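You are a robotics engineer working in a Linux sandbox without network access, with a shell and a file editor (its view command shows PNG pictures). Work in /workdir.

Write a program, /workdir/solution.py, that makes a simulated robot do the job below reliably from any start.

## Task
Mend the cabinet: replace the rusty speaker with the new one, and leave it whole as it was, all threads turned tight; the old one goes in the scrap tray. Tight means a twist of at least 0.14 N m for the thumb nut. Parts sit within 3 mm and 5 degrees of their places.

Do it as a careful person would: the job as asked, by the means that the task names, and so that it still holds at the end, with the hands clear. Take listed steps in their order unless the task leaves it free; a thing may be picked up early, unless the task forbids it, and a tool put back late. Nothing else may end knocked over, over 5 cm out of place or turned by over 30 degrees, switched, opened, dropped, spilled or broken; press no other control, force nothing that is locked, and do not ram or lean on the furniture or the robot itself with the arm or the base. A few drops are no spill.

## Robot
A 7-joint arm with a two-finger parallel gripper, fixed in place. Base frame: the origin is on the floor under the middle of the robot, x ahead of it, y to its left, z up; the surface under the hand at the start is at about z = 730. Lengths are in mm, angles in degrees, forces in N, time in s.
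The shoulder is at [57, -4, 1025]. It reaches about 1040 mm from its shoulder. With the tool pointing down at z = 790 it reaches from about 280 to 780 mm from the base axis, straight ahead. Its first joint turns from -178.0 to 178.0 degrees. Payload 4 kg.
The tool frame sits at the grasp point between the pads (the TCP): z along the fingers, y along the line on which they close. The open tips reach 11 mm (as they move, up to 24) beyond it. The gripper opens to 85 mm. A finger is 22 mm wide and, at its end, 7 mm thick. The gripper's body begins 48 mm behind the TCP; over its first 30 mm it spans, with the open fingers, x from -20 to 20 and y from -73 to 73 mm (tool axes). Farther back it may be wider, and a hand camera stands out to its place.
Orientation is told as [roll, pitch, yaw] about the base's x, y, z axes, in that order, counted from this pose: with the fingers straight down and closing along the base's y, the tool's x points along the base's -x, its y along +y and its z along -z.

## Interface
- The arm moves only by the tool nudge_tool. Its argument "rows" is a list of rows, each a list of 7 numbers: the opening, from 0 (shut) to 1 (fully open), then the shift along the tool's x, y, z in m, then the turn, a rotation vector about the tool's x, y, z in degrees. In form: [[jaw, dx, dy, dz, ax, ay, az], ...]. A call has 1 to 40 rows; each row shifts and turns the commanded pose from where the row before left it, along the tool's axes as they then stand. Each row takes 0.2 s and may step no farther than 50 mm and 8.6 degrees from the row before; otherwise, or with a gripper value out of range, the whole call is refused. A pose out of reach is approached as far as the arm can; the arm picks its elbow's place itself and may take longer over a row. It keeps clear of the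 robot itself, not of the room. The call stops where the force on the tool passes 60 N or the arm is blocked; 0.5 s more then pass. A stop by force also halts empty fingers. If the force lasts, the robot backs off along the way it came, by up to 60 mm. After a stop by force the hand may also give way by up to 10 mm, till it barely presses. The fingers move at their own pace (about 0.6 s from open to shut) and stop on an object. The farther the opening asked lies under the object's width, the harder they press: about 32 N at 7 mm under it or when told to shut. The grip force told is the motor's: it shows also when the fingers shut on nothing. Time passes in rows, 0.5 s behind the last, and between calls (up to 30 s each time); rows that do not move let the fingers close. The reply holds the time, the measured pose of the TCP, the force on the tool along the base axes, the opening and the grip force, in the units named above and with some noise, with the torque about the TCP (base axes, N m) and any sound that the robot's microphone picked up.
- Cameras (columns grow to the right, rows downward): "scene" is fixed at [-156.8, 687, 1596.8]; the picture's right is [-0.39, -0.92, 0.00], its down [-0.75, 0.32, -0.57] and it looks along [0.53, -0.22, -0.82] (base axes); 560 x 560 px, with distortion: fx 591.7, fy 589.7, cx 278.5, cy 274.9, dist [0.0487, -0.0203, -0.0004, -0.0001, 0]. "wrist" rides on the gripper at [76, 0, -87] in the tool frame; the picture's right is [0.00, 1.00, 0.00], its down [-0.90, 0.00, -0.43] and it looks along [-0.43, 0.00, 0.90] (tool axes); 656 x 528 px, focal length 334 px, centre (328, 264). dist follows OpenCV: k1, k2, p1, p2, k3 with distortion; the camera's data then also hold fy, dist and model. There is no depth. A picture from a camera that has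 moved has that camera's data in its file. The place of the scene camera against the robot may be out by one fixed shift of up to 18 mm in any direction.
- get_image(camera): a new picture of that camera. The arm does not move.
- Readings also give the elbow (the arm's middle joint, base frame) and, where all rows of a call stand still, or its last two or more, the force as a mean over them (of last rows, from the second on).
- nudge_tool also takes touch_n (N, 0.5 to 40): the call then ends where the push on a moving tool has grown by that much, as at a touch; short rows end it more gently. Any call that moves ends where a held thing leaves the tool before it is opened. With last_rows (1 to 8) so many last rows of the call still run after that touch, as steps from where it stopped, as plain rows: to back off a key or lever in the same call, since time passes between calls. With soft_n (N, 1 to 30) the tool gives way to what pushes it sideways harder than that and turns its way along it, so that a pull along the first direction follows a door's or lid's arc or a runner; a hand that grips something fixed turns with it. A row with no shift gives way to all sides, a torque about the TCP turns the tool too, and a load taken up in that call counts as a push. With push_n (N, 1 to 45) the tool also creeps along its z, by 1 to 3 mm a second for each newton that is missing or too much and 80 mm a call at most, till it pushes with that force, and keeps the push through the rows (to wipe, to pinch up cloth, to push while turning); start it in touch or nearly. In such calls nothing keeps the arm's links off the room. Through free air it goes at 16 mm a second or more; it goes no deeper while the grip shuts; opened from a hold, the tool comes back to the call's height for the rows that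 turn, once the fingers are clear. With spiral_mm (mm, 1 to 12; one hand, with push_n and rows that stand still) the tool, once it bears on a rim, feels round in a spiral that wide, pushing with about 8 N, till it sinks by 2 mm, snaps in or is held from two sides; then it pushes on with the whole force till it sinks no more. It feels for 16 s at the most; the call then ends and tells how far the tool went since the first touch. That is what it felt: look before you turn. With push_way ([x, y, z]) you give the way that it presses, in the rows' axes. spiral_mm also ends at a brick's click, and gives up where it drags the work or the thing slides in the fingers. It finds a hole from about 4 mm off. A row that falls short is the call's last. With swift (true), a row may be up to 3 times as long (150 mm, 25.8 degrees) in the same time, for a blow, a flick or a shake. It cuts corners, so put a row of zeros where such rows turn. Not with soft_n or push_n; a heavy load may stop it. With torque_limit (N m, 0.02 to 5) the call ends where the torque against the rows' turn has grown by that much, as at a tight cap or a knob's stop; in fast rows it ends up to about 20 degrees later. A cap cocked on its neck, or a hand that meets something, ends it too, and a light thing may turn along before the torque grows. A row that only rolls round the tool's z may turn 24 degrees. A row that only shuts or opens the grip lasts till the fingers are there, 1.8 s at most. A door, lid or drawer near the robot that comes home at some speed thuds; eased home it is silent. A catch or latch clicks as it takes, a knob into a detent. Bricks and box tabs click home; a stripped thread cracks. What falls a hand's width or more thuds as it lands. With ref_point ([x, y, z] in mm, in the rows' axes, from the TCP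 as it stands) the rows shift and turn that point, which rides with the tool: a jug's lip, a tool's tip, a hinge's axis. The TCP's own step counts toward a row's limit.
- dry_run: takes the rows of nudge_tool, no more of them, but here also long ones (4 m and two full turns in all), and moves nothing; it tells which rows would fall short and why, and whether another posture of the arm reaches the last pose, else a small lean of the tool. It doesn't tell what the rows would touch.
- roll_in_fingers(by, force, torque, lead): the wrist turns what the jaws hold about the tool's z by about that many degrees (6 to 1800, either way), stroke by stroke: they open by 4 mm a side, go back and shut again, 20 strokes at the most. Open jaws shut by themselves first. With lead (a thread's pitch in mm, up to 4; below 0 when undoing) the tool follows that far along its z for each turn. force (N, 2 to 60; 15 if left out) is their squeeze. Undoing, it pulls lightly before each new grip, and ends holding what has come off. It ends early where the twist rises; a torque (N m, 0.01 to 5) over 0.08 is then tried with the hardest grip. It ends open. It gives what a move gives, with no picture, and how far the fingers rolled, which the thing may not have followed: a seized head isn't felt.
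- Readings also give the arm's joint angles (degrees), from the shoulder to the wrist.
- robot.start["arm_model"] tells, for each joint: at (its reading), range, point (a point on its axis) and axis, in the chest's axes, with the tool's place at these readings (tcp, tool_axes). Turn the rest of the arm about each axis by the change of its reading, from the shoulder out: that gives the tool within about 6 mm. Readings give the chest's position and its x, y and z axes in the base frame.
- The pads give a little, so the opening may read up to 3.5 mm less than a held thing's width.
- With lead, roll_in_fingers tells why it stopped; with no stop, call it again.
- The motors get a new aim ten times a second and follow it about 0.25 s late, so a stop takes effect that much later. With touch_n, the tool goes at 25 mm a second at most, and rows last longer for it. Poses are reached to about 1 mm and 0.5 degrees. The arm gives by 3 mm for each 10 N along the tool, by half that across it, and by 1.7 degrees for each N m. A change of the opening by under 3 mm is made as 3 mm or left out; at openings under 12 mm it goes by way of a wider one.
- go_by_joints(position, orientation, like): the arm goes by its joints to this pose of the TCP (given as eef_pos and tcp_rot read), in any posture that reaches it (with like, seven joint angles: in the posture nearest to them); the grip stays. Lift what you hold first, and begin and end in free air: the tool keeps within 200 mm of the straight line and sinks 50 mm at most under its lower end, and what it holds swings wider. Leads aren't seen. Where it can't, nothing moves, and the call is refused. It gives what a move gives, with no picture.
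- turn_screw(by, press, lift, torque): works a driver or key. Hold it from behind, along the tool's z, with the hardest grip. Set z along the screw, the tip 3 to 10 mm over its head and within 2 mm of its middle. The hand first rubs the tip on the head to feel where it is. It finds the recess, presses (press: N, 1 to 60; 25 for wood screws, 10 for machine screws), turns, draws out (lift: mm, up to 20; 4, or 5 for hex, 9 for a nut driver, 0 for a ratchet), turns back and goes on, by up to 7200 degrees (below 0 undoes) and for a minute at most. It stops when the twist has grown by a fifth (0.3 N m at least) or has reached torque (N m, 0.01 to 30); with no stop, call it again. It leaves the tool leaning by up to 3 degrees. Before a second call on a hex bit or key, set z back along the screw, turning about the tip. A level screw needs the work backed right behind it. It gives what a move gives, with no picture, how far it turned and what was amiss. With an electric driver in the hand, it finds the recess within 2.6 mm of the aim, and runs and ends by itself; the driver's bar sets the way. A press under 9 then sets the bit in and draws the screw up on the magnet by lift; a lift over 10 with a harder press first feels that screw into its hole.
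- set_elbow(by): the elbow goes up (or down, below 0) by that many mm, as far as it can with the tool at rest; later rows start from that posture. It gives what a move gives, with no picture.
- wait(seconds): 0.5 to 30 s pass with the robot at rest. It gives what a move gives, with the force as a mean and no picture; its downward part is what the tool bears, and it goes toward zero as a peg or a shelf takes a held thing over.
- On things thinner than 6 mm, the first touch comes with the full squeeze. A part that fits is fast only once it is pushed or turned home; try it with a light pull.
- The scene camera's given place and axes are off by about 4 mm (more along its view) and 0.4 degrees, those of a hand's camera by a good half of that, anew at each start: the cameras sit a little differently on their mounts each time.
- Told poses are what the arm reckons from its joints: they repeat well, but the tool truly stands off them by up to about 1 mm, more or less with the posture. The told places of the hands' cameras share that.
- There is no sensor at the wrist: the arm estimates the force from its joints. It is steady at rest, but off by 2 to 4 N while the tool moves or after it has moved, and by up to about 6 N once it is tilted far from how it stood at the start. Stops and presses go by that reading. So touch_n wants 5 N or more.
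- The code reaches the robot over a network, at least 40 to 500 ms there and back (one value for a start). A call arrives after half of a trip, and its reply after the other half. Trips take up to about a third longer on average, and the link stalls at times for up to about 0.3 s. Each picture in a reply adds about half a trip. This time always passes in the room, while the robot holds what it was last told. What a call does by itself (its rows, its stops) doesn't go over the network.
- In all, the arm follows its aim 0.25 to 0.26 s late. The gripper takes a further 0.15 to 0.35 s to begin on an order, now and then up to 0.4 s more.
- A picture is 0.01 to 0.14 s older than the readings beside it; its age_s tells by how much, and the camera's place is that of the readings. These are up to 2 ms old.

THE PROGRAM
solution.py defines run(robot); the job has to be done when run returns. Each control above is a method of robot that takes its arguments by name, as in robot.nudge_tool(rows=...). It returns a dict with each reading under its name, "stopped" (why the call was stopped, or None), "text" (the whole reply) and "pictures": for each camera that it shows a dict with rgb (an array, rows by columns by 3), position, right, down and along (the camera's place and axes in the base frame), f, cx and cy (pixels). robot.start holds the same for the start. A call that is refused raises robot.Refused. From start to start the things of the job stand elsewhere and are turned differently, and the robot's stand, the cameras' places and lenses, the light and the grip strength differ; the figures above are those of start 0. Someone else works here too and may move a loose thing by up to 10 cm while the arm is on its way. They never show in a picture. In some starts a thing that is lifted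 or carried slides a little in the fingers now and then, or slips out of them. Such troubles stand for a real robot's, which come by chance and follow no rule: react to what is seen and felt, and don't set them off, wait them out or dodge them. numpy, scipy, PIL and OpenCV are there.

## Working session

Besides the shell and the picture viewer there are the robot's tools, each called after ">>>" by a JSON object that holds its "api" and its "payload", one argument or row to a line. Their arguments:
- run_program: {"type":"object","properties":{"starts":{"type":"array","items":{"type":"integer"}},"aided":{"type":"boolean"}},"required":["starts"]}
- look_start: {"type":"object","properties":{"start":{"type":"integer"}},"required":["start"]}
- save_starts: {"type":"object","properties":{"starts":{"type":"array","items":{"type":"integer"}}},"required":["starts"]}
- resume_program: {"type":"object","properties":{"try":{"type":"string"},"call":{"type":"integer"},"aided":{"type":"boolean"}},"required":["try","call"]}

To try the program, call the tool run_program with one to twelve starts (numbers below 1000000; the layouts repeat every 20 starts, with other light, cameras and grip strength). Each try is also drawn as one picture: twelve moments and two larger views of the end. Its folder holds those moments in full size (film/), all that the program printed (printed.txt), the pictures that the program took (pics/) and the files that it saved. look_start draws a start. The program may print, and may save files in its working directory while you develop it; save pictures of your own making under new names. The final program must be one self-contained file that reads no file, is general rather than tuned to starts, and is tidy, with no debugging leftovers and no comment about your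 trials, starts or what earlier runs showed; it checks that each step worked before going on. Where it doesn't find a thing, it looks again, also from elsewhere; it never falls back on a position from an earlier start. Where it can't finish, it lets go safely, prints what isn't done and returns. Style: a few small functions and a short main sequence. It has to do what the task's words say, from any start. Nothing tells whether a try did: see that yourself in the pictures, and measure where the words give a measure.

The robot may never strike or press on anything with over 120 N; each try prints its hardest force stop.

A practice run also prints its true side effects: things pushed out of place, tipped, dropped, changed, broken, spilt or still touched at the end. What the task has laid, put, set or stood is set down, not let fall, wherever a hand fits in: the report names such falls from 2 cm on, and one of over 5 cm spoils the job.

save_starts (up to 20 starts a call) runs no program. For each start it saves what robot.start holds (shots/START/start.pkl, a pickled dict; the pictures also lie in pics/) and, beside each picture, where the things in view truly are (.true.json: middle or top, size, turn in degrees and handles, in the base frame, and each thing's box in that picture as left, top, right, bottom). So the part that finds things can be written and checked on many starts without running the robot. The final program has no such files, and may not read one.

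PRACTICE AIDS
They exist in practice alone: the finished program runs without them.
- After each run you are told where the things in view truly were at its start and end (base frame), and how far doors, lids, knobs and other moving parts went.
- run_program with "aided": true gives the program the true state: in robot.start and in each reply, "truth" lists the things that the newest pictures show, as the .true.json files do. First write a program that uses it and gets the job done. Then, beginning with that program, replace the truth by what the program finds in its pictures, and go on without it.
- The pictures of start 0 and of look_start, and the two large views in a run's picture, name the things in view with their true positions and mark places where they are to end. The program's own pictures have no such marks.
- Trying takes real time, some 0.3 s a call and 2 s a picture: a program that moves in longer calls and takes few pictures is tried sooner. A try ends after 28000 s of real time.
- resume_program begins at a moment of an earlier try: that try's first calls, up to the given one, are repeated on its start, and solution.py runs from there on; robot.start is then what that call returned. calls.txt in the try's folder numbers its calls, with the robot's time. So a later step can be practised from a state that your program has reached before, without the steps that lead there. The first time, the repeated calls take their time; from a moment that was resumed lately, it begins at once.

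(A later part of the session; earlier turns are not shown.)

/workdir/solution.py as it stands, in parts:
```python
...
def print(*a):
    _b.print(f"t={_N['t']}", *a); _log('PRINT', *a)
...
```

```bash
cd /workdir; awk 'length>120' dev/sol.py | head; wc -l dev/sol.py; cp dev/sol.py solution.py; python3 -c "import solution; print('ok')"; cat dev/sol.py | sed -n 1,470p
```

```text
918 dev/sol.py
ok
"""Swaps the rusty speaker of a cabinet for the new one.

Lengths are in mm, angles in degrees. A pose is [x, y, z, yaw, tilt about x, tilt about y] with z up; that of
a part lies in the middle of its underside, that of the cabinet in the middle of its baffle.
"""
from collections import namedtuple
from contextlib import suppress

import cv2
import numpy as np
from scipy import fft
from scipy.ndimage import uniform_filter
from scipy.optimize import least_squares, minimize
from scipy.spatial.transform import Rotation

BENCH = 735                                             # rough height of the work; the true one is felt
BAFFLE, WALL, STUD = 16, 24, 15                         # baffle over the mat; walls and studs over the baffle
OVER_WALL, OVER_STUD = WALL + 16, STUD + 7              # heights at which the speakers and the nuts are carried
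FLANGE, MAGNET = 4, 58                                  # heights within a speaker
NECK, NUT_TOP, BORE = 10, 18.8, 2.55                    # heights within a nut, and the radius of its bore
CORNERS = [(60, -60), (-60, 60), (-60, -60), (60, 60)]  # the studs, crosswise
PITCH, THREAD = 0.8, 5                                  # a nut's travel: per turn and in all
STROKE, ADVANCE = 288, 0.64                             # one turn of the wrist, and how far it takes a nut
PARKING = (92, 39)                                      # where a nut waits on the baffle, beside its stud
TIPS, NUT_GRIP, SEAT_GRIP = 24, 28, 32                  # the TCP over the fingertips, a held nut's foot and its seat
SHOULDER, REACH, HAND = (60, 0, 1025), 724, 310         # the wrist, HAND behind the TCP, stays within REACH
TRIES = 10                                              # for each step
DOWN = np.diag([-1.0, 1.0, -1.0])                       # tool axes in the hand's upright frame


class Trouble(Exception):
    """A step has not worked."""


# ---------------------------------------------------------------- poses

def turn(*rotvec):
    return Rotation.from_rotvec(rotvec, degrees=True).as_matrix()


def wrap(angle, period=360):
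    return (angle + period / 2) % period - period / 2


def at(x=0, y=0, z=0, yaw=0):
    return np.array([x, y, z, yaw, 0, 0], float)


def matrix(pose):
    frame = np.eye(4)
    frame[:3, :3], frame[:3, 3] = turn(pose[4], pose[5], 0) @ turn(0, 0, pose[3]), pose[:3]
    return frame


def pose_of(frame, near_yaw):
    tilt = np.degrees(np.cross([0, 0, 1], frame[:3, 2]) / np.sinc(np.arccos(min(frame[2, 2], 1)) / np.pi))
    level = turn(*-tilt) @ frame[:3, :3]
    yaw = near_yaw + wrap(np.degrees(np.arctan2(level[1, 0], level[0, 0])) - near_yaw)
    return np.r_[frame[:3, 3], yaw, tilt[:2]]


def within(frame, pose):
    """The pose in the base frame of what has this pose in the given frame."""
    return pose_of(matrix(frame) @ matrix(pose), frame[3] + pose[3])


def inverse(pose):
    return pose_of(np.linalg.inv(matrix(pose)), -pose[3])


def placed(points, pose):
    frame = matrix(pose)
    return points[..., :3] @ frame[:3, :3].T + frame[:3, 3]


def apart(a, b):
    return np.hypot(a[0] - b[0], a[1] - b[1])


def facing(place):
    """The hand's yaw over this place with the wrist in mid-range; the camera is then on the far side."""
    return np.degrees(np.arctan2(place[1], place[0])) - 180


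def squared(pose):
    """The pose made level, and turned by the quarter turns that bring it nearest to facing."""
    return at(*pose[:3], facing(pose) + wrap(pose[3] - facing(pose), 90))


def leaning(pose, lean):
    """The level pose with its z leaning toward its x."""
    return np.r_[pose[:4], lean * turn(0, 0, pose[3])[:2, 1]]


def in_reach(hand):
    return np.linalg.norm(within(hand, at(z=HAND))[:3] - SHOULDER) < REACH


def reaching(place, offset):
    """The hand's pose at this offset from the place, leaning as far as the arm's reach asks."""
    hands = [within(leaning(at(*place[:3], facing(place)), lean), offset) for lean in range(0, 42, 2)]
    return next(filter(in_reach, hands), hands[-1])


def aloft(hand, height):
    """The hand's pose at this height at least, leaning if it would else be out of reach."""
    hand = hand + at(z=max(height - hand[2], 0))
    return hand if in_reach(hand) else reaching(hand, at(yaw=hand[3] - facing(hand)))


# ---------------------------------------------------------------- what the things look like
# An outline has a row for each edge point: its place, its direction, and the side it is seen from
# (1 its left, -1 its right, 0 both).

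def arc(x, y, z, radius, count, first=0, last=360):
    angle = np.radians(first + (np.arange(count) + 0.5) * (last - first) / count)
    cos, sin, zero = np.cos(angle), np.sin(angle), np.zeros(count)
    return np.column_stack([x + radius * cos, y + radius * sin, z + zero, -sin, cos, zero, zero])


def box(half_x, half_y, z, side=0):
    sides = (1, 0, half_x, half_y), (0, 1, half_y, half_x), (-1, 0, half_x, half_y), (0, -1, half_y, half_x)
    return np.array([[out * x - along * y, out * y + along * x, z, -y, x, 0, side]
                     for x, y, out, half in sides for along in np.linspace(22 - half, half - 22, 30)])


def nut_edges(x=0, y=0, z=0):
    return np.vstack([arc(x, y, z + NUT_TOP, 10.1, 32), arc(x, y, z + NUT_TOP, BORE, 16)])


def speaker_edges():
    parts = [arc(0, 0, FLANGE, 67.7, 32), arc(0, 0, MAGNET, 26.2, 32)]
    for x, y in CORNERS:
        out = facing((-x, -y))
        parts += [arc(0, 0, FLANGE, 79.7, 16, out + 12, out + 78), arc(x, y, FLANGE, 9.5, 16, out - 95, out + 95),
                  arc(x, y, FLANGE, 2.9, 12)]
    return np.vstack(parts)


WALLS = np.vstack([box(108, 98, 0, side=1), box(108, 98, WALL, side=-1), box(120, 110, WALL, side=1)])
SPEAKER = speaker_edges()
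SPEAKER_RINGS = np.vstack([arc(0, 0, FLANGE, 79.7, 40), arc(0, 0, FLANGE, 67.7, 32), arc(0, 0, MAGNET, 26.2, 32)])
SEATED_NUTS = np.vstack([nut_edges(x, y, FLANGE) for x, y in CORNERS])
STUD_TIPS = np.vstack([arc(x, y, STUD, 2, 24) for x, y in CORNERS])
NUT_BODY = np.array([np.vstack([arc(0, 0, z - NUT_TOP / 2, radius, 16)[:, :3] for z in ends])
                     for radius, *ends in ((6, 0, 2), (4.5, 2, NECK), (11, NECK, 18.4))])   # collar, neck and head

# symmetry: the turn after which the edges repeat; slack: how far each figure of the pose may be out;
# patch, redness: where the colour is read, and the bounds of red over green there; cell: the step of the search;
# height: of the hand for a close look; width: in the fingers; share: of the edges that has to be seen.
Thing = namedtuple('Thing', 'name edges symmetry slack patch redness cell height width share', defaults=(None, 0.65))
CABINET = Thing('cabinet', WALLS, 180, (9, 9, 2, 3), box(100, 92, 0), (1, 1.45), 2.5, 160)
TRAY = Thing('scrap tray', box(100.2, 100.2, 23), 90, (9, 9, 0, 3), arc(0, 0, 4, 92, 24), (1.6, 99), 2.5, 200)
NEW = Thing('new speaker', SPEAKER, 90, (9, 9, 5, 5, 3, 3), arc(0, 0, FLANGE, 74, 24), (0, 1.22), 2, 150, 56)
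OLD = NEW._replace(name='rusty speaker', edges=np.vstack([SPEAKER, arc(0, 0, MAGNET, 19, 48)]),
                   redness=(1.22, 1.9), share=0.48)
NUT = Thing('thumb nut', nut_edges(), 1, (5, 5), arc(0, 0, NUT_TOP, 7, 12), (0, 1.9), 0.8, 85, 22, 0.82)


# ---------------------------------------------------------------- seeing

class View:
    """A wrist picture; opening is that of the fingers in it, mount the camera's offset from its told place."""

    def __init__(self, picture, opening, mount):
        self.picture, self.opening, self.mount = picture, opening, mount
        self.rgb = cv2.GaussianBlur(picture['rgb'].astype(np.float32), (0, 0), 0.7)
        self.eye = np.array(picture['position'])
        self.axes = np.column_stack([picture['right'], picture['down'], picture['along']])

    def project(self, points):
        local = ((points - self.eye) @ self.axes - self.mount[:3]) @ turn(*self.mount[3:])
        flat = local[..., :2] / np.maximum(local[..., 2:], 1)
        return flat * self.picture['f'] + [self.picture['cx'], self.picture['cy']]

    def shows(self, pixels):
        """Which pixels lie in the picture and are not hidden by the fingers."""
        column, row = pixels[..., 0], pixels[..., 1]
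        middle = self.rgb.shape[1] / 2
        between = (abs(column - middle) < 1.3 * self.opening) & (row < 480)
        return (abs(column - middle) < middle - 4) & (row > 3) & ((row < 296) | between)

    def sample(self, pixels):
        return cv2.remap(self.rgb, pixels.astype(np.float32), None, cv2.INTER_LINEAR, borderMode=cv2.BORDER_REPLICATE)

    def from_above(self, pose, cell, size):
        """The plane of this pose as seen from above, and which of its cells the picture shows."""
        x, y = np.meshgrid(*[(np.arange(size) - size // 2) * cell] * 2)
        pixels = self.project(placed(np.dstack([x, y, 0 * x]), pose))
        return self.sample(pixels), self.shows(pixels)


def match(view, edges, pose, reach):
    """Pairs the edge points in view with the strongest picture edge within reach pixels across them."""
    points, ahead = placed(edges, pose), placed(edges[:, :3] + 0.1 * edges[:, 3:6], pose)
    pixels = view.project(points)
    across = (view.project(ahead) - pixels)[:, ::-1] * [1, -1]
    across /= np.linalg.norm(across, axis=1, keepdims=True)
    shown = view.shows(pixels) & (edges[:, 6] * np.cross(ahead - points, view.eye - points)[:, 2] >= 0)
    steps = np.arange(-reach - 1, reach + 1.1, 0.5)
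    profile = view.sample(pixels[:, None] + steps[:, None] * across[:, None])
    slope = np.linalg.norm(profile[:, 2:] - profile[:, :-2], axis=2)
    before, peak, after = slope[:, :-2], slope[:, 1:-1], slope[:, 2:]
    worth = peak * ((peak >= before) & (peak > after) & (peak > 6)) * np.exp(-0.5 * (steps[2:-2] / reach) ** 2)
    best = np.arange(len(edges)), worth.argmax(1)
    shift = steps[2:-2][best[1]] + 0.25 * (before - after)[best] / np.minimum((before - 2 * peak + after)[best], -1e-6)
    good = shown & (worth[best] > 0)
    return edges[good], (pixels + shift[:, None] * across)[good], across[good], shown.sum()


def fit(views, edges, guess, slack, reaches=(8, 4, 2, 2)):
    """The pose that lays the edges on those in the views, and the share of the shown ones that then agree.

    slack tells how far each figure of the pose may be out; six more figures free the camera's mount too.
    """
    start, slack, step = np.r_[guess, views[0].mount], np.r_[slack, np.zeros(12 - len(slack))], np.zeros(12)

    def adopt(step):
        for view in views:
            view.mount = (start + step * slack)[6:]
        return (start + step * slack)[:6]

    def misfit(step):
        pose = adopt(step)
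        return np.concatenate([((view.project(placed(points, pose)) - seen) * across).sum(1)
                               for view, (points, seen, across, _) in zip(views, matches)])

    def cost(step, scale):
        miss = misfit(step) / scale
        return np.r_[np.sign(miss) * scale * np.sqrt(np.log1p(miss ** 2)), step]

    for reach in reaches:
        matches = [match(view, edges, adopt(step), reach) for view in views]
        step = least_squares(cost, step, args=[reach / 4], max_nfev=15).x
    shown = max(sum(count for *_, count in matches), len(edges) / 4)
    return adopt(step), (abs(misfit(step)) < 0.8).sum() / shown


def search(view, thing, near, size=384):
    """Yields poses in the plane of near, each with how well the thing's outline suits it, the best first."""
    yaws, plane = np.arange(0, thing.symmetry, 3), near - at(yaw=near[3])
    spectra = np.zeros((len(yaws), size, size), np.complex64)
    for level in np.unique(thing.edges[:, 2]):
        top, shown = view.from_above(within(plane, at(z=level)), thing.cell, size)
        grain = ((cv2.Sobel(top, -1, 1, 0) + 1j * cv2.Sobel(top, -1, 0, 1)) ** 2).sum(2)
        grain = fft.fft2(uniform_filter(grain * shown / (abs(grain) + 40000), 3))
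        edges = thing.edges[thing.edges[:, 2] == level]
        for k, yaw in enumerate(yaws):
            stamp, ways = np.zeros((size, size), np.complex64), placed(edges[:, 3:], at(yaw=yaw))
            column, row = np.round(placed(edges, at(yaw=yaw))[:, :2] / thing.cell).astype(int).T
            np.add.at(stamp, (row, column), -(ways[:, 0] + 1j * ways[:, 1]) ** 2)
            spectra[k] += grain * fft.fft2(stamp).conj()
    scores = fft.ifft2(spectra).real
    for _ in range(40):
        k, row, column = np.unravel_index(scores.argmax(), scores.shape)
        yield within(plane, at(*(np.array([column, row]) - size // 2) * thing.cell, 0, yaws[k])), scores.max()
        alike = abs(wrap(yaws - yaws[k], thing.symmetry)) < 46
        scores[alike, max(row - 3, 0):row + 4, max(column - 3, 0):column + 4] = -np.inf


def coloured(view, thing, pose):
    pixels = view.project(placed(thing.patch, pose))
    colours = view.sample(pixels[None])[0][view.shows(pixels)] + 1
    return len(colours) > 3 and thing.redness[0] < np.median(colours[:, 0] / colours[:, 1]) < thing.redness[1]


def find(view, thing, *nears):
    """The thing's pose in this view, or None; of several nuts the nearest."""
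    best, most = None, -np.inf
    for near in nears:
        guesses = [guess for guess, _ in search(view, thing, near) if coloured(view, thing, guess)]
        for rank, guess in enumerate(guesses[:6 // len(nears)]):
            pose, share = fit([view], thing.edges, guess, thing.slack, (14 if thing is TRAY else 5, 3, 2, 2))
            pose[3] = near[3] + wrap(pose[3] - near[3], thing.symmetry)
            worth = share - 0.02 * rank - (thing is NUT) * apart(pose, near) / 100
            if share > thing.share and worth > most:
                best, most = pose, worth
    return best


def find_fallen(view, thing, near, floor):
    """The pose of a speaker that may lie on other things, and so be raised and tilted; or None."""
    plain = find(view, thing._replace(share=0.72), near)
    if plain is not None:
        return plain
    rings = thing._replace(edges=SPEAKER_RINGS, symmetry=1)
    planes = [leaning(at(*near[:2], floor + rise + 1.3 * lean, yaw), lean) for rise in (0, 10, 20, 30, 40)
              for lean in (0, 6, 12, 18, 24) for yaw in range(0, 360, 360 // max(lean, 1))]
    guesses = sorted((next(search(view, rings, plane, 144)) for plane in planes), key=lambda guess: -guess[1])
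    return find(view, thing, *(fit([view], rings.edges, pose, (9, 9, 9, 0, 6, 6))[0] for pose, _ in guesses[:6]))


def label(view, speaker):
    """The print on a speaker's magnet, scaled for comparing."""
    grey = view.from_above(within(speaker, at(z=MAGNET)), 0.4, 64)[0].mean(2)
    grey -= uniform_filter(grey, 15)
    return grey / np.linalg.norm(grey)


def brass(rgb):
    """How much each pixel looks like brass, from 0 to 1."""
    red, green, blue = np.moveaxis(rgb + 5, -1, 0)
    return np.clip(np.maximum(0.67, green / red - 0.2) - blue / green, 0, 0.1) * 10


def glint(view, cabinet, near, others):
    """A place round near, in the work's area, that shows brass and is none of the others; or None."""
    plane = at(*near[:2], cabinet[2] + 10)
    top, shown = view.from_above(plane, 2, 300)
    places = plane[:3] + np.dstack(np.meshgrid(*[np.arange(-300, 300, 2)] * 2, 0))
    shown &= (abs(placed(places, inverse(squared(cabinet)))[..., :2] - (50, 0)) < (190, 400)).all(2)
    for other in others:
        shown &= apart(places.T, other).T > 26
    blobs = uniform_filter(brass(top) * shown, 9) * (1 - apart(places.T, near).T / 800)
    return at(*places.reshape(-1, 3)[blobs.argmax()]) if blobs.max() > 0.12 else None


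def nut_body(middle, axis):
    axis = axis / np.linalg.norm(axis)
    return middle + NUT_BODY @ Rotation.align_vectors([axis], [[0, 0, 1]])[0].as_matrix().T


def fit_body(views, near):
    """The middle and axis at which a fallen nut best covers the brass in the views, and how well it does."""
    corners = [np.round(view.project(near[:3])) - 64 for view in views]
    grid = np.dstack(np.meshgrid(*[np.arange(128)] * 2))
    crops = np.array([view.sample(corner + grid) for view, corner in zip(views, corners)])
    glare = crops[..., 1] > np.maximum(0.94 * crops[..., 0], 200)
    weights = brass(crops) - 0.35 * ~glare

    def covered(figures):
        body, masks = nut_body(figures[:3], figures[3:]), np.zeros(weights.shape, np.uint8)
        for view, corner, mask in zip(views, corners, masks):
            for part in view.project(body) - corner:
                cv2.fillConvexPoly(mask, cv2.convexHull((part * 16).astype(np.int32)), 1, shift=4)
        return weights[masks > 0]

    starts = [np.r_[near[:2], near[2] + rise, axis]
              for rise in (0, -14) for axis in ((0, 0, -10), *arc(0, 0, 0, 10, 6)[:, :3])]
    ends = [minimize(lambda figures: -covered(figures).sum(), start, method='Nelder-Mead',
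                     options=dict(initial_simplex=start + 5 * np.eye(7, 6), xatol=0.2, fatol=5)).x for start in starts]
    best = max(ends, key=lambda figures: covered(figures).sum() * (figures[5] < 3 * np.hypot(*figures[3:5])))
    return best[:3], best[3:] / np.linalg.norm(best[3:]), covered(best).mean()


def nut_pose(views, near):
    """How a nut lies: a level pose under its middle with x toward its head, and how far that is up, from 1 to -1.

    An upright nut has the mouth of its bore level with its head; one that stands on its head has it higher.
    """
    middle, axis, cover = fit_body(views, near)
    heights = nut_body(middle, axis)[..., 2]
    standing, _ = fit(views, NUT.edges, at(*middle[:2], heights[-1].max() - NUT_TOP), (5, 5, 5), (10, 6, 3, 2))
    level, higher = (fit(views, arc(0, 0, NUT_TOP + rise, BORE, 16), standing, (0.5, 0.5, 1), (3, 2))[1]
                     for rise in (0, NECK))
    if abs(axis[2]) > 0.8 and level > max(higher, 0.5):
        return standing, 1
    return (at(*middle[:2], heights.min(), facing(-axis)), axis[2]) if cover > 0.3 else None


# ---------------------------------------------------------------- moving

class Arm:
    """The robot. line, roll and jaws make rows and move the aim on; send runs them."""

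    def __init__(self, robot):
        self.robot, self.mount, self.opening = robot, np.zeros(6), 85
        self.clear = BENCH + 200                          # a height at which the empty hand passes over the work
        self.load = self.place = None                     # what is carried, and its pose, which is kept up to date
        self.held = self.home = None                      # its pose in the hand, and where it may be set down
        self.read(robot.start)

    def read(self, reply):
        frame = np.eye(4)
        frame[:3, :3] = Rotation.from_euler('xyz', reply['tcp_rot'], degrees=True).as_matrix()
        frame[:3, 3] = reply['eef_pos']
        self.width, self.stopped = reply['grip_width'], reply.get('stopped')
        self.short = 'out of reach' in reply.get('text', '')
        self.pose = self.aim = pose_of(frame, facing(frame[:3, 3]) + reply['joint angles'][6])

    def line(self, goal, step=40):
        way = goal - self.aim
        count = int(max(np.linalg.norm(way[:3]) / step, np.linalg.norm(way[3:]) / 7.2)) + 1
        frames = [matrix(pose) for pose in np.linspace(self.aim, goal, count + 1)]
        steps = [np.linalg.inv(a) @ b for a, b in zip(frames, frames[1:])]
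        self.aim = goal
        return [[self.opening / 85, *DOWN @ s[:3, 3] / 1000,
                 *DOWN @ Rotation.from_matrix(s[:3, :3]).as_rotvec(degrees=True)] for s in steps]

    def roll(self, angle, rise=0):
        count = max(int(np.ceil(abs(angle) / 24)), 1)
        self.aim = within(self.aim, at(z=rise, yaw=angle))
        return [[self.opening / 85, 0, 0, -rise / count / 1000, 0, 0, -angle / count]] * count

    def jaws(self, opening):
        self.opening = min(opening, 85)
        return self.roll(0)

    def send(self, rows, free=True, **options):
        """Runs the rows and tells whether they were stopped. In free air the aim learns from the miss."""
        aim = self.aim
        for first in range(0, len(rows), 40):
            self.read(self.robot.nudge_tool(rows=np.array(rows[first:first + 40]).tolist(), **options))
            if self.stopped:
                break
        else:
            self.aim = aim + max(0.3 * free, self.short) * (self.pose - aim)
        if self.load:
            self.place[:] = within(self.pose, self.held)
            if self.width < self.load.width - 7 or 'left the tool' in (self.stopped or ''):
                name, self.load = self.load.name, None
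                raise Trouble(f'the {name} has slipped out of the fingers')
        return bool(self.stopped)

    def move(self, goal, step=40):
        if self.send(self.line(goal, step)) and np.linalg.norm((self.pose - goal)[:3]) > 8:
            raise Trouble(f'the arm did not get to its aim: {self.stopped}')

    def travel(self, goal, height=None):
        """Goes to the goal by way of a safe height."""
        height = height or self.clear
        if apart(self.aim, goal) > 3 or abs(self.aim[3] - goal[3]) > 3:
            if self.aim[2] < height - 2:
                self.move(aloft(self.aim, height))
            self.move(aloft(goal, height))
        self.move(goal)

    def settle(self, goal):
        for _ in range(8):
            self.move(goal)
            if apart(self.pose, goal) < 0.35 and abs(self.pose[3] - goal[3]) < 0.25:
                break

    def lower(self, goal, force=6, margin=5):
        """Feels its way down to the goal and up to margin past it; returns how high over it the hand ends."""
        if self.aim[2] < goal[2] + margin + 2 or not self.send(self.line(goal + at(z=margin), 4), touch_n=force):
            self.send(self.line(goal - at(z=margin), 1), touch_n=force)
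        return self.pose[2] - goal[2]

    def look(self):
        return View(self.robot.get_image(camera='wrist')['pictures']['wrist'], self.width, self.mount)


def lookout(place, height, yaw=0):
    """The hand's pose that has the place in the middle of what the fingers leave of the picture."""
    return reaching(place, within(at(yaw=yaw), at(x=60 - 0.19 * height, z=height)))


def scout(arm, thing, near):
    """Looks for the thing from high up, ever farther to both sides."""
    for swing in (0, 20, -20, 45, -45, 75, -75):
        place = within(at(yaw=swing), near)
        arm.travel(lookout(place, 320))
        pose = find(arm.look(), thing, place)
        if pose is not None:
            return pose
    raise Trouble(f'the {thing.name} is nowhere to be seen')


def locate(arm, thing, pose):
    """Brings the thing's pose up to date: looks from close by until two looks agree. Returns the last view."""
    for _ in range(8):
        arm.travel(lookout(pose, thing.height))
        view = arm.look()
        seen = find(view, thing, pose)
        steady = seen is not None and apart(seen, pose) < 1.5
        pose[:] = scout(arm, thing, pose) if seen is None else seen
        if steady:
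            return view
    raise Trouble(f'the {thing.name} does not keep still')
```

```bash
cd /workdir; sed -n 470,930p dev/sol.py
```

```text
    raise Trouble(f'the {thing.name} does not keep still')


def lift(arm, thing, pose, home):
    """Draws the gripped thing slowly up from its pose."""
    arm.load, arm.place, arm.held, arm.home = thing, pose, within(inverse(arm.pose), pose), home
    if arm.send(arm.line(arm.aim + at(z=STUD + 4), 3), touch_n=10 if thing is NUT else 14):
        arm.load = None
        raise Trouble(f'the {thing.name} is caught')


def take(arm, thing, pose, hand):
    """Goes down round the thing, shuts the fingers on it and lifts it."""
    arm.send(arm.jaws(thing.width + (12 if thing is NUT else 16)))
    arm.travel(within(hand, at(z=30)))
    if arm.lower(hand, margin=0) > 3:
        raise Trouble(f'the fingers did not get round the {thing.name}')
    arm.settle(at(z=max(arm.pose[2] - hand[2], 0) * bool(arm.stopped)) + hand)
    arm.send(arm.jaws(0), free=False)
    if abs(arm.width - thing.width) > 5.5:
        raise Trouble(f'the fingers have missed the {thing.name}')
    lift(arm, thing, pose, pose.copy())


def release(arm):
    """Opens the fingers a little if they are shut, and lifts the hand clear."""
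    arm.load = None
    if arm.opening < arm.width - 3 or arm.width < 5:
        arm.send(arm.jaws(arm.width + 11), free=False)
    arm.move(arm.aim + at(z=max(arm.clear - arm.aim[2], 0)), 15)


def holding(arm, pose):
    """The hand's pose that puts its load at this pose."""
    return within(pose, inverse(arm.held))


def carry(arm, pose, height):
    """Carries the load, with its underside at this height, till it hangs over the pose."""
    arm.travel(holding(arm, pose + at(z=height - pose[2])), height - arm.held[2])


def set_down(arm, pose, height):
    """Stands the load at the pose; it may touch early if it has slid in the fingers."""
    carry(arm, pose, height)
    if not -6 < arm.lower(holding(arm, pose), margin=8) < 15:
        raise Trouble(f'the {arm.load.name} did not come to rest at its place')
    release(arm)


def let_go(arm):
    """Frees the hand; a load is first set down."""
    if arm.load:
        carry(arm, arm.home, arm.clear - (TIPS + 2 if arm.load is NUT else MAGNET))
        arm.lower(holding(arm, arm.home), margin=10)
    release(arm)


def attempt(arm, step, *things):
    """Runs a step, and again if it goes wrong."""
    for count in range(TRIES):
        try:
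            if count:
                let_go(arm)
            return step(arm, *things)
        except (Trouble, arm.robot.Refused) as trouble:
            if count == TRIES - 1:
                raise
            print(f'Trying again: {trouble}.')


# ---------------------------------------------------------------- the cabinet

def survey(arm):
    """Finds the cabinet, beginning where the scene camera points."""
    scene = arm.robot.start['pictures']['scene']
    eye, along = np.array(scene['position']), np.array(scene['along'])
    middle = (eye + along * (BENCH - eye[2]) / along[2])[:2]
    middle = at(*middle * 620 / np.linalg.norm(middle), BENCH + BAFFLE)
    hand = lookout(middle, 320)
    with suppress(arm.robot.Refused):
        arm.read(arm.robot.go_by_joints(position=hand[:3].tolist(), orientation=[0, 0, float(wrap(hand[3]))],
                                        like=[float(hand[3] + 180), 30, 0, 60, 0, 90, 0]))
    return scout(arm, CABINET, middle)


def calibrate(arm, cabinet):
    """Feels the cabinet's height, then finds how the camera sits from several views of it.

    Returns the print on the rusty speaker.
    """
    locate(arm, CABINET, cabinet)
    arm.send(arm.jaws(NUT.width))
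    magnet = squared(cabinet) + at(z=MAGNET + TIPS)
    arm.travel(magnet + at(z=30))
    height = arm.lower(magnet, margin=12)
    if not arm.stopped:
        raise Trouble('the rusty speaker was not felt')
    cabinet[2] += height
    arm.clear = cabinet[2] + MAGNET + TIPS + 12
    arm.send(arm.line(magnet + at(z=30)) + arm.jaws(85))
    views = []
    for side, height, yaw in ((0, 145, 90), (70, 100, 0), (0, 145, -90), (-70, 100, 0), (0, 145, 0)):
        arm.travel(lookout(within(squared(cabinet), at(y=side)), height, yaw))
        views.append(arm.look())
    cabinet[:], share = fit(views, np.vstack([WALLS, SEATED_NUTS]), cabinet,
                            (5, 5, 0, 2, 0, 0, 5, 5, 5, 0.6, 0.6, 0.6), (12, 8, 5, 3, 2, 2))
    if share < 0.65:
        raise Trouble('the views of the cabinet do not agree')
    arm.mount = views[0].mount
    return label(views[-1], cabinet)


def check_cabinet(view, cabinet, parts):
    """Brings the cabinet's pose up to date from a close view; tells whether it was there."""
    seen, share = fit([view], np.vstack([WALLS, parts]), cabinet, (5, 5, 0, 2))
    if share > 0.3:
        cabinet[:] = seen
    return share > 0.3


def thread_on(arm, cabinet, place, studs):
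    """Lowers the load over the studs to this place in the cabinet, aiming by both as seen in one picture."""
    thing, gripped = arm.load, arm.held
    for dx, dy in ((0, 0), *arc(0, 0, 0, 0.9, 6, -30, 330)[[3, 0, 2, 5, 4, 1], :2], *arc(0, 0, 0, 1.8, 9)[:, :2]):
        yaw = holding(arm, within(cabinet, place))[3]
        aside = at(*turn(0, 0, yaw)[:, 0] * 18)
        carry(arm, within(cabinet, place) + aside, cabinet[2] + (OVER_STUD if thing is NUT else OVER_WALL))
        view = arm.look()
        load, share = fit([view], thing.edges, within(arm.pose, arm.held), thing.slack, (16, 8, 4, 2, 2))
        arm.held = within(inverse(arm.pose), load)
        if share < 0.5 or thing is NUT and apart(arm.held, gripped) > 2:
            arm.held = gripped
            raise Trouble(f'the {thing.name} has shifted in the fingers')
        if not check_cabinet(view, cabinet, SPEAKER if thing is NUT else STUD_TIPS):
            raise Trouble('the cabinet has moved')
        seen, _ = fit([view], studs, cabinet, (1, 1, 0, 0.2), (3, 2, 2))
        hand = within(holding(arm, within(seen, place)), at(dx, dy))
        arm.move(hand + at(z=arm.aim[2] - hand[2]))
        arm.settle(hand + at(z=STUD + 3 - place[2]))
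        if arm.lower(hand, 6 if thing is NUT else 12) < 2.5:
            return
    raise Trouble(f'the {thing.name} does not go over the thread')


# ---------------------------------------------------------------- a nut that has got away

def parking(cabinet, corner):
    """Where the nut of this stud waits, turned so that the fingers close along the wall."""
    place = within(cabinet, at(*np.sign(corner) * PARKING))
    return at(*place[:3], facing(place) + 45 + wrap(place[3] - facing(place) - 45, 180))


def stray_nut(arm, cabinet, near, others):
    """Looks for a nut ever farther from near, then at it from all round; returns how it lies."""
    arm.send(arm.jaws(85))
    for x, y in ((0, 0), (120, 0), (-40, 90), (-40, -90), (120, 200), (120, -200)):
        arm.travel(lookout(within(squared(at(*near[:2], *cabinet[2:4])), at(x, y)), 200))
        place = glint(arm.look(), cabinet, near, others)
        if place is not None:
            views = []
            for yaw, back in ((-120, -20), (0, 70), (0, -20), (120, -20)):
                arm.travel(reaching(place, within(at(yaw=yaw), at(x=back, z=85))))
                views.append(arm.look())
            lie = nut_pose(views, place)
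            if lie and min(apart(lie[0], other) for other in others) > 14:
                return lie
    raise Trouble('a nut is nowhere to be seen')


def finger_room(cabinet, hand, others):
    """How far the fingers, closing on a nut, keep from the walls, the speaker, its studs and the other nuts."""
    tips = placed(np.array([(x, side * y, -TIPS) for x in np.linspace(-11, 11, 8)
                            for y in range(11, 30, 3) for side in (-1, 1)]), hand)
    x, y, z = placed(tips, inverse(cabinet)).T
    x, y = abs(x), abs(y)
    return np.min([abs(np.maximum(x - 114, y - 104)) - 6, np.hypot(x - 108, y - 98) - 7,
                   np.hypot(x, y) + z - 69, np.maximum(np.hypot(x - 60, y - 60) - 3, z - STUD),
                   *(apart(tips.T, other) - 11 for other in others)])


def best_grasp(cabinet, nut, up, others):
    """The upright hand's pose with most room round a stray nut: high on it if it stands, square to it if it lies."""
    def worth(hand):
        askew = abs(wrap(hand[3] - nut[3], 90)) * (abs(up) < 0.9)
        return min(finger_room(cabinet, hand, others), 2) - askew / 40 - apart(hand, nut) / 10

    first = facing(nut) + wrap(nut[3] - facing(nut), 5)
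    return max((within(at(*nut[:3], first + yaw), at(x=shift, z=NUT_GRIP + (8 if up == 1 else up - 1)))
                for yaw in range(-90, 90, 5) for shift in (0, -4, 4)), key=worth)


def rake(arm, cabinet, nut):
    """Draws a nut under the shut fingertips away from the speaker, or out of a corner."""
    nearest = min((parking(cabinet, corner) for corner in CORNERS), key=lambda place: apart(place, nut))
    way = nut - cabinet if apart(nut, cabinet) < 110 else nearest - nut
    way = at(*way[:2] / np.hypot(*way[:2]))
    top = squared(at(*nut[:3], cabinet[3])) + 3 * way + at(z=20 + TIPS)
    arm.send(arm.jaws(0))
    arm.travel(top + at(z=15))
    arm.lower(top, margin=6)
    arm.send(arm.roll(0, -2) + arm.line(arm.aim + 20 * way, 2), free=False, touch_n=15)
    release(arm)


def tumble(arm, nut, up):
    """Raises a nut's head by a quarter turn: takes it with the hand leaning one way, sets it down leaning the other."""
    tips, end = within(nut, at(x=2.5 + 9.5 * min(up, 0), z=7)), within(leaning(nut + at(z=12), 60), at(z=TIPS))
    take(arm, NUT, nut, within(leaning(tips, 30), at(z=TIPS, yaw=180 * np.sign(facing(nut) - nut[3]))))
    arm.move(end + at(z=22))
    arm.lower(end, margin=8)
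    release(arm)


def shift_nut(arm, cabinet, nut, hand, goal):
    across = min(apart(place, cabinet) for place in np.linspace(nut, goal)) < 60
    take(arm, NUT, nut, hand)
    set_down(arm, goal, cabinet[2] + (MAGNET if across else WALL) + 10)


def retrieve(arm, cabinet, corner, loose, spot):
    """Brings a stray nut to its parking place; one that has fallen over is first set upright at the free spot."""
    nut = loose[corner]
    spot = max((at(*spot[:3], facing(spot) + side) for side in (70, -70)),
               key=lambda pose: apart(within(pose, at(x=100)), cabinet))
    for count in range(10):
        locate(arm, CABINET, cabinet)
        others = [parking(cabinet, c) if c in loose else within(cabinet, at(*c)) for c in CORNERS if c != corner]
        nut[:], up = stray_nut(arm, cabinet, nut, others)
        nut[3] = spot[3] + wrap(nut[3] - spot[3]) * (up > -0.9)
        hand = best_grasp(cabinet, nut, up, others)
        if finger_room(cabinet, hand, others) < 0.3 and count % 4 < 3:
            rake(arm, cabinet, nut)
        elif up == 1:
            nut[3] = hand[3]
            return shift_nut(arm, cabinet, nut, hand, parking(cabinet, corner))
        elif apart(nut, spot) < 40 and abs(nut[3] - spot[3]) < 20:
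            tumble(arm, nut, up)
        else:
            yaw = np.clip(wrap(hand[3] + spot[3] - nut[3] - facing(spot)), -STROKE / 2, STROKE / 2)
            shift_nut(arm, cabinet, nut, hand, at(*spot[:3], facing(spot) + yaw + nut[3] - hand[3]))
    raise Trouble('a nut does not stay upright')


def parked_nut(arm, cabinet, corner, loose, spot):
    """Sees that this stud's nut stands at its parking place, and returns its pose."""
    for _ in range(3):
        place = parking(cabinet, corner)
        arm.travel(lookout(place, NUT.height))
        seen = find(arm.look(), NUT, place)
        if seen is not None and apart(seen, place) < 4:
            loose[corner][:] = at(*seen[:3], place[3])
            return loose[corner]
        retrieve(arm, cabinet, corner, loose, spot)
    raise Trouble('a nut does not stay at its parking place')


# ---------------------------------------------------------------- the nuts

def over_nut(arm, cabinet, corner):
    """Looks at the nut on this stud; returns the pose of its seat and how high over that it is."""
    arm.send(arm.jaws(NUT.width + 10))
    for _ in range(2):
        seat = within(cabinet, at(*corner, FLANGE))
        arm.travel(within(at(*seat[:3], facing(seat)), at(x=10, z=70)))
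        view = arm.look()
        if check_cabinet(view, cabinet, SPEAKER):
            seat = within(cabinet, at(*corner, FLANGE))
            raised, share = fit([view], NUT.edges, seat, (0, 0, 3))
            nut, _ = fit([view], NUT.edges, at(*seat[:2], raised[2] if raised[2] > seat[2] + 1 else seat[2]), (2, 2))
            if share > 0.3:
                return at(*nut[:2], seat[2], facing(seat)), raised[2] - seat[2]
        locate(arm, CABINET, cabinet)
    raise Trouble('there is no nut on a stud that should have one')


def grip_round(arm, seat):
    hand = seat + at(z=SEAT_GRIP)
    arm.settle(hand + at(z=20))
    if arm.lower(hand, margin=0) > 2:
        raise Trouble('the fingers did not get round a nut')


def stroke(arm, seat, way):
    """Takes a new grip on the nut and gives it a turn of the wrist: way 1 undoes it, -1 does it up."""
    arm.send(arm.jaws(NUT.width + 10) + arm.roll(facing(seat) - way * STROKE / 2 - arm.aim[3]))
    rows = arm.line(at(*seat[:2], seat[2] + SEAT_GRIP, arm.aim[3])) + arm.jaws(NUT.width - 8)
    if arm.send(rows + arm.roll(way * STROKE, way * ADVANCE), free=False) or abs(arm.width - NUT.width) > 3:
        raise Trouble('the fingers have lost a nut that they were turning')


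def comes_free(arm):
    """Tries the gripped nut with a light pull."""
    before = arm.pose[2]
    arm.send(arm.roll(0, 3.5) + arm.roll(0), free=False)
    if arm.pose[2] > before + 0.8:
        return True
    arm.send(arm.roll(0, -3.5), free=False)
    return False


def unscrew(arm, cabinet, corner):
    """Undoes a nut and keeps hold of it; returns its pose."""
    seat, raised = over_nut(arm, cabinet, corner)
    grip_round(arm, seat)
    for count in range(1, 16):
        stroke(arm, seat, 1)
        grip = at(z=seat[2] + THREAD - arm.pose[2])
        if raised + count * ADVANCE > THREAD - 0.7 and comes_free(arm):
            arm.send(arm.jaws(0), free=False)
            return within(arm.pose, grip)
    raise Trouble('a nut does not come undone')


def remove_nut(arm, cabinet, corner, loose, spot):
    """Unscrews a nut and stands it beside its stud. loose has the poses of the nuts that are off their studs."""
    if corner not in loose:
        loose[corner] = unscrew(arm, cabinet, corner)
        lift(arm, NUT, loose[corner], parking(cabinet, corner))
        set_down(arm, parking(cabinet, corner), cabinet[2] + OVER_STUD)
    parked_nut(arm, cabinet, corner, loose, spot)


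def refit_nut(arm, cabinet, corner, loose, spot):
    """Sets a nut on its stud and runs it down."""
    if corner in loose:
        nut = parked_nut(arm, cabinet, corner, loose, spot)
        place = at(*corner, FLANGE + THREAD, nut[3] - cabinet[3])
        take(arm, NUT, nut, nut + at(z=NUT_GRIP))
        thread_on(arm, cabinet, place, STUD_TIPS[apart(STUD_TIPS.T, corner) < 5])
        seat, raised, arm.load = at(*loose.pop(corner)[:2], cabinet[2] + FLANGE), THREAD, None
    else:
        seat, raised = over_nut(arm, cabinet, corner)
        grip_round(arm, seat)
    for _ in range(int(min(raised, THREAD) / ADVANCE)):
        stroke(arm, seat, -1)
    if arm.opening < NUT.width and comes_free(arm):
        raise Trouble('a nut has not taken its thread')
    release(arm)


def tighten(arm, cabinet, corner):
    """Turns a nut until the wrist feels it tight, and sees that it is down on the flange."""
    seat, raised = over_nut(arm, cabinet, corner)
    grip_round(arm, seat + at(z=np.clip(raised, 0, THREAD)))
    for torque in (0.26, 0.26, 0.21, 0.17):
        arm.read(arm.robot.roll_in_fingers(by=540, lead=PITCH, force=15, torque=torque))
        tight = 'torque asked' in (arm.stopped or '')
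        if tight:
            break
    release(arm)
    if not tight or over_nut(arm, cabinet, corner)[1] > 2.5:
        raise Trouble('a nut is not tight')


# ---------------------------------------------------------------- the speakers

def locate_speaker(arm, cabinet, thing, speaker):
    """Like locate, for a speaker that may have fallen."""
    arm.send(arm.jaws(85))
    for height in (190, 230, 160):
        arm.travel(lookout(speaker, height))
        seen = find_fallen(arm.look(), thing, speaker, cabinet[2] - BAFFLE)
        if seen is not None:
            speaker[:] = seen
            break
    return locate(arm, thing, speaker)


def take_speaker(arm, thing, speaker, yaw):
    """Takes a speaker by its magnet, with the hand at this yaw, and holds it level."""
    take(arm, thing, speaker, within(speaker, at(z=MAGNET + 1, yaw=yaw - speaker[3])))
    arm.move(holding(arm, at(*speaker[:4]) + at(z=1.6 * np.hypot(*speaker[4:]))))


def scrap(arm, cabinet, old, tray):
    """Lifts the rusty speaker off its studs and lays it in the tray."""
    locate(arm, TRAY, tray)
    locate_speaker(arm, cabinet, OLD, old)
    old[3] = squared(old)[3]
    take_speaker(arm, OLD, old, old[3])
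    set_down(arm, squared(tray) + at(z=4), cabinet[2] + OVER_WALL)
    locate(arm, TRAY, tray)
    locate(arm, OLD, old)
    if apart(old, tray) > 25 or old[2] > tray[2] + 9:
        raise Trouble('the rusty speaker does not lie in the tray')


def beside(cabinet, new):
    """A place on the mat, well within reach, on the new speaker's side of the cabinet."""
    front = squared(cabinet)
    return at(*within(front, at(60, np.sign(within(inverse(front), new)[1]) * 240, -BAFFLE))[:3], new[3])


def bring_near(arm, cabinet, new):
    """Moves the new speaker beside the cabinet if the upright hand does not reach it."""
    hand = reaching(new + at(z=MAGNET + 45), at(z=10)) - at(z=52)
    if np.linalg.norm(hand[4:]) > 1:
        take(arm, NEW, new, hand)
        set_down(arm, beside(cabinet, new), cabinet[2] + OVER_WALL)


def fit_new(arm, cabinet, new, print_of_old):
    """Lays the new speaker over the studs, with its label the way the rusty one's was."""
    locate(arm, CABINET, cabinet)
    locate_speaker(arm, cabinet, NEW, new)
    bring_near(arm, cabinet, new)
    view = locate(arm, NEW, new)
    new[3] += max((0, 90, 180, 270), key=lambda yaw: (label(view, new + at(yaw=yaw)) * print_of_old).sum())
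    ends = squared(cabinet)[3] + np.array([-90, 0, 90])
    starts = facing(new) + wrap(ends + new[3] - cabinet[3] - facing(new))
    best = np.argmin(abs(starts - facing(new)) + 0.8 * abs(ends - facing(cabinet)))
    new[3] = cabinet[3] + starts[best] - ends[best]
    take_speaker(arm, NEW, new, starts[best])
    thread_on(arm, cabinet, at(), STUD_TIPS)
    release(arm)
    locate(arm, NEW, new)
    if apart(new, cabinet) > 3 or new[2] > cabinet[2] + 2.5:
        raise Trouble('the new speaker does not lie on the baffle')


# ---------------------------------------------------------------- the job

def run(robot):
    arm, loose = Arm(robot), {}
    to_do = ['take the nuts off', 'scrap the rusty speaker', 'fit the new one', 'put the nuts on', 'tighten them']
    try:
        cabinet = survey(arm)
        print_of_old = attempt(arm, calibrate, cabinet)
        tray = scout(arm, TRAY, cabinet - at(z=BAFFLE))
        for corner in CORNERS:
            attempt(arm, remove_nut, cabinet, corner, loose, tray + at(z=4))
        to_do.pop(0)
        attempt(arm, scrap, cabinet, cabinet.copy(), tray)
        to_do.pop(0)
        new = scout(arm, NEW, cabinet - at(z=BAFFLE))
        attempt(arm, fit_new, cabinet, new.copy(), print_of_old)
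        to_do.pop(0)
        for corner in CORNERS:
            attempt(arm, refit_nut, cabinet, corner, loose, beside(cabinet, new))
        to_do.pop(0)
        for corner in 2 * CORNERS:                        # twice round
            attempt(arm, tighten, cabinet, corner)
        print('The new speaker is in, its nuts are tight, and the rusty one is in the tray.')
    except (Trouble, robot.Refused) as trouble:
        print(f'Stopped: {trouble}. Not done: {", ".join(to_do)}.')
    with suppress(Trouble, robot.Refused):
        attempt(arm, let_go)
        arm.move(reaching(arm.aim + at(z=150), at()))
```

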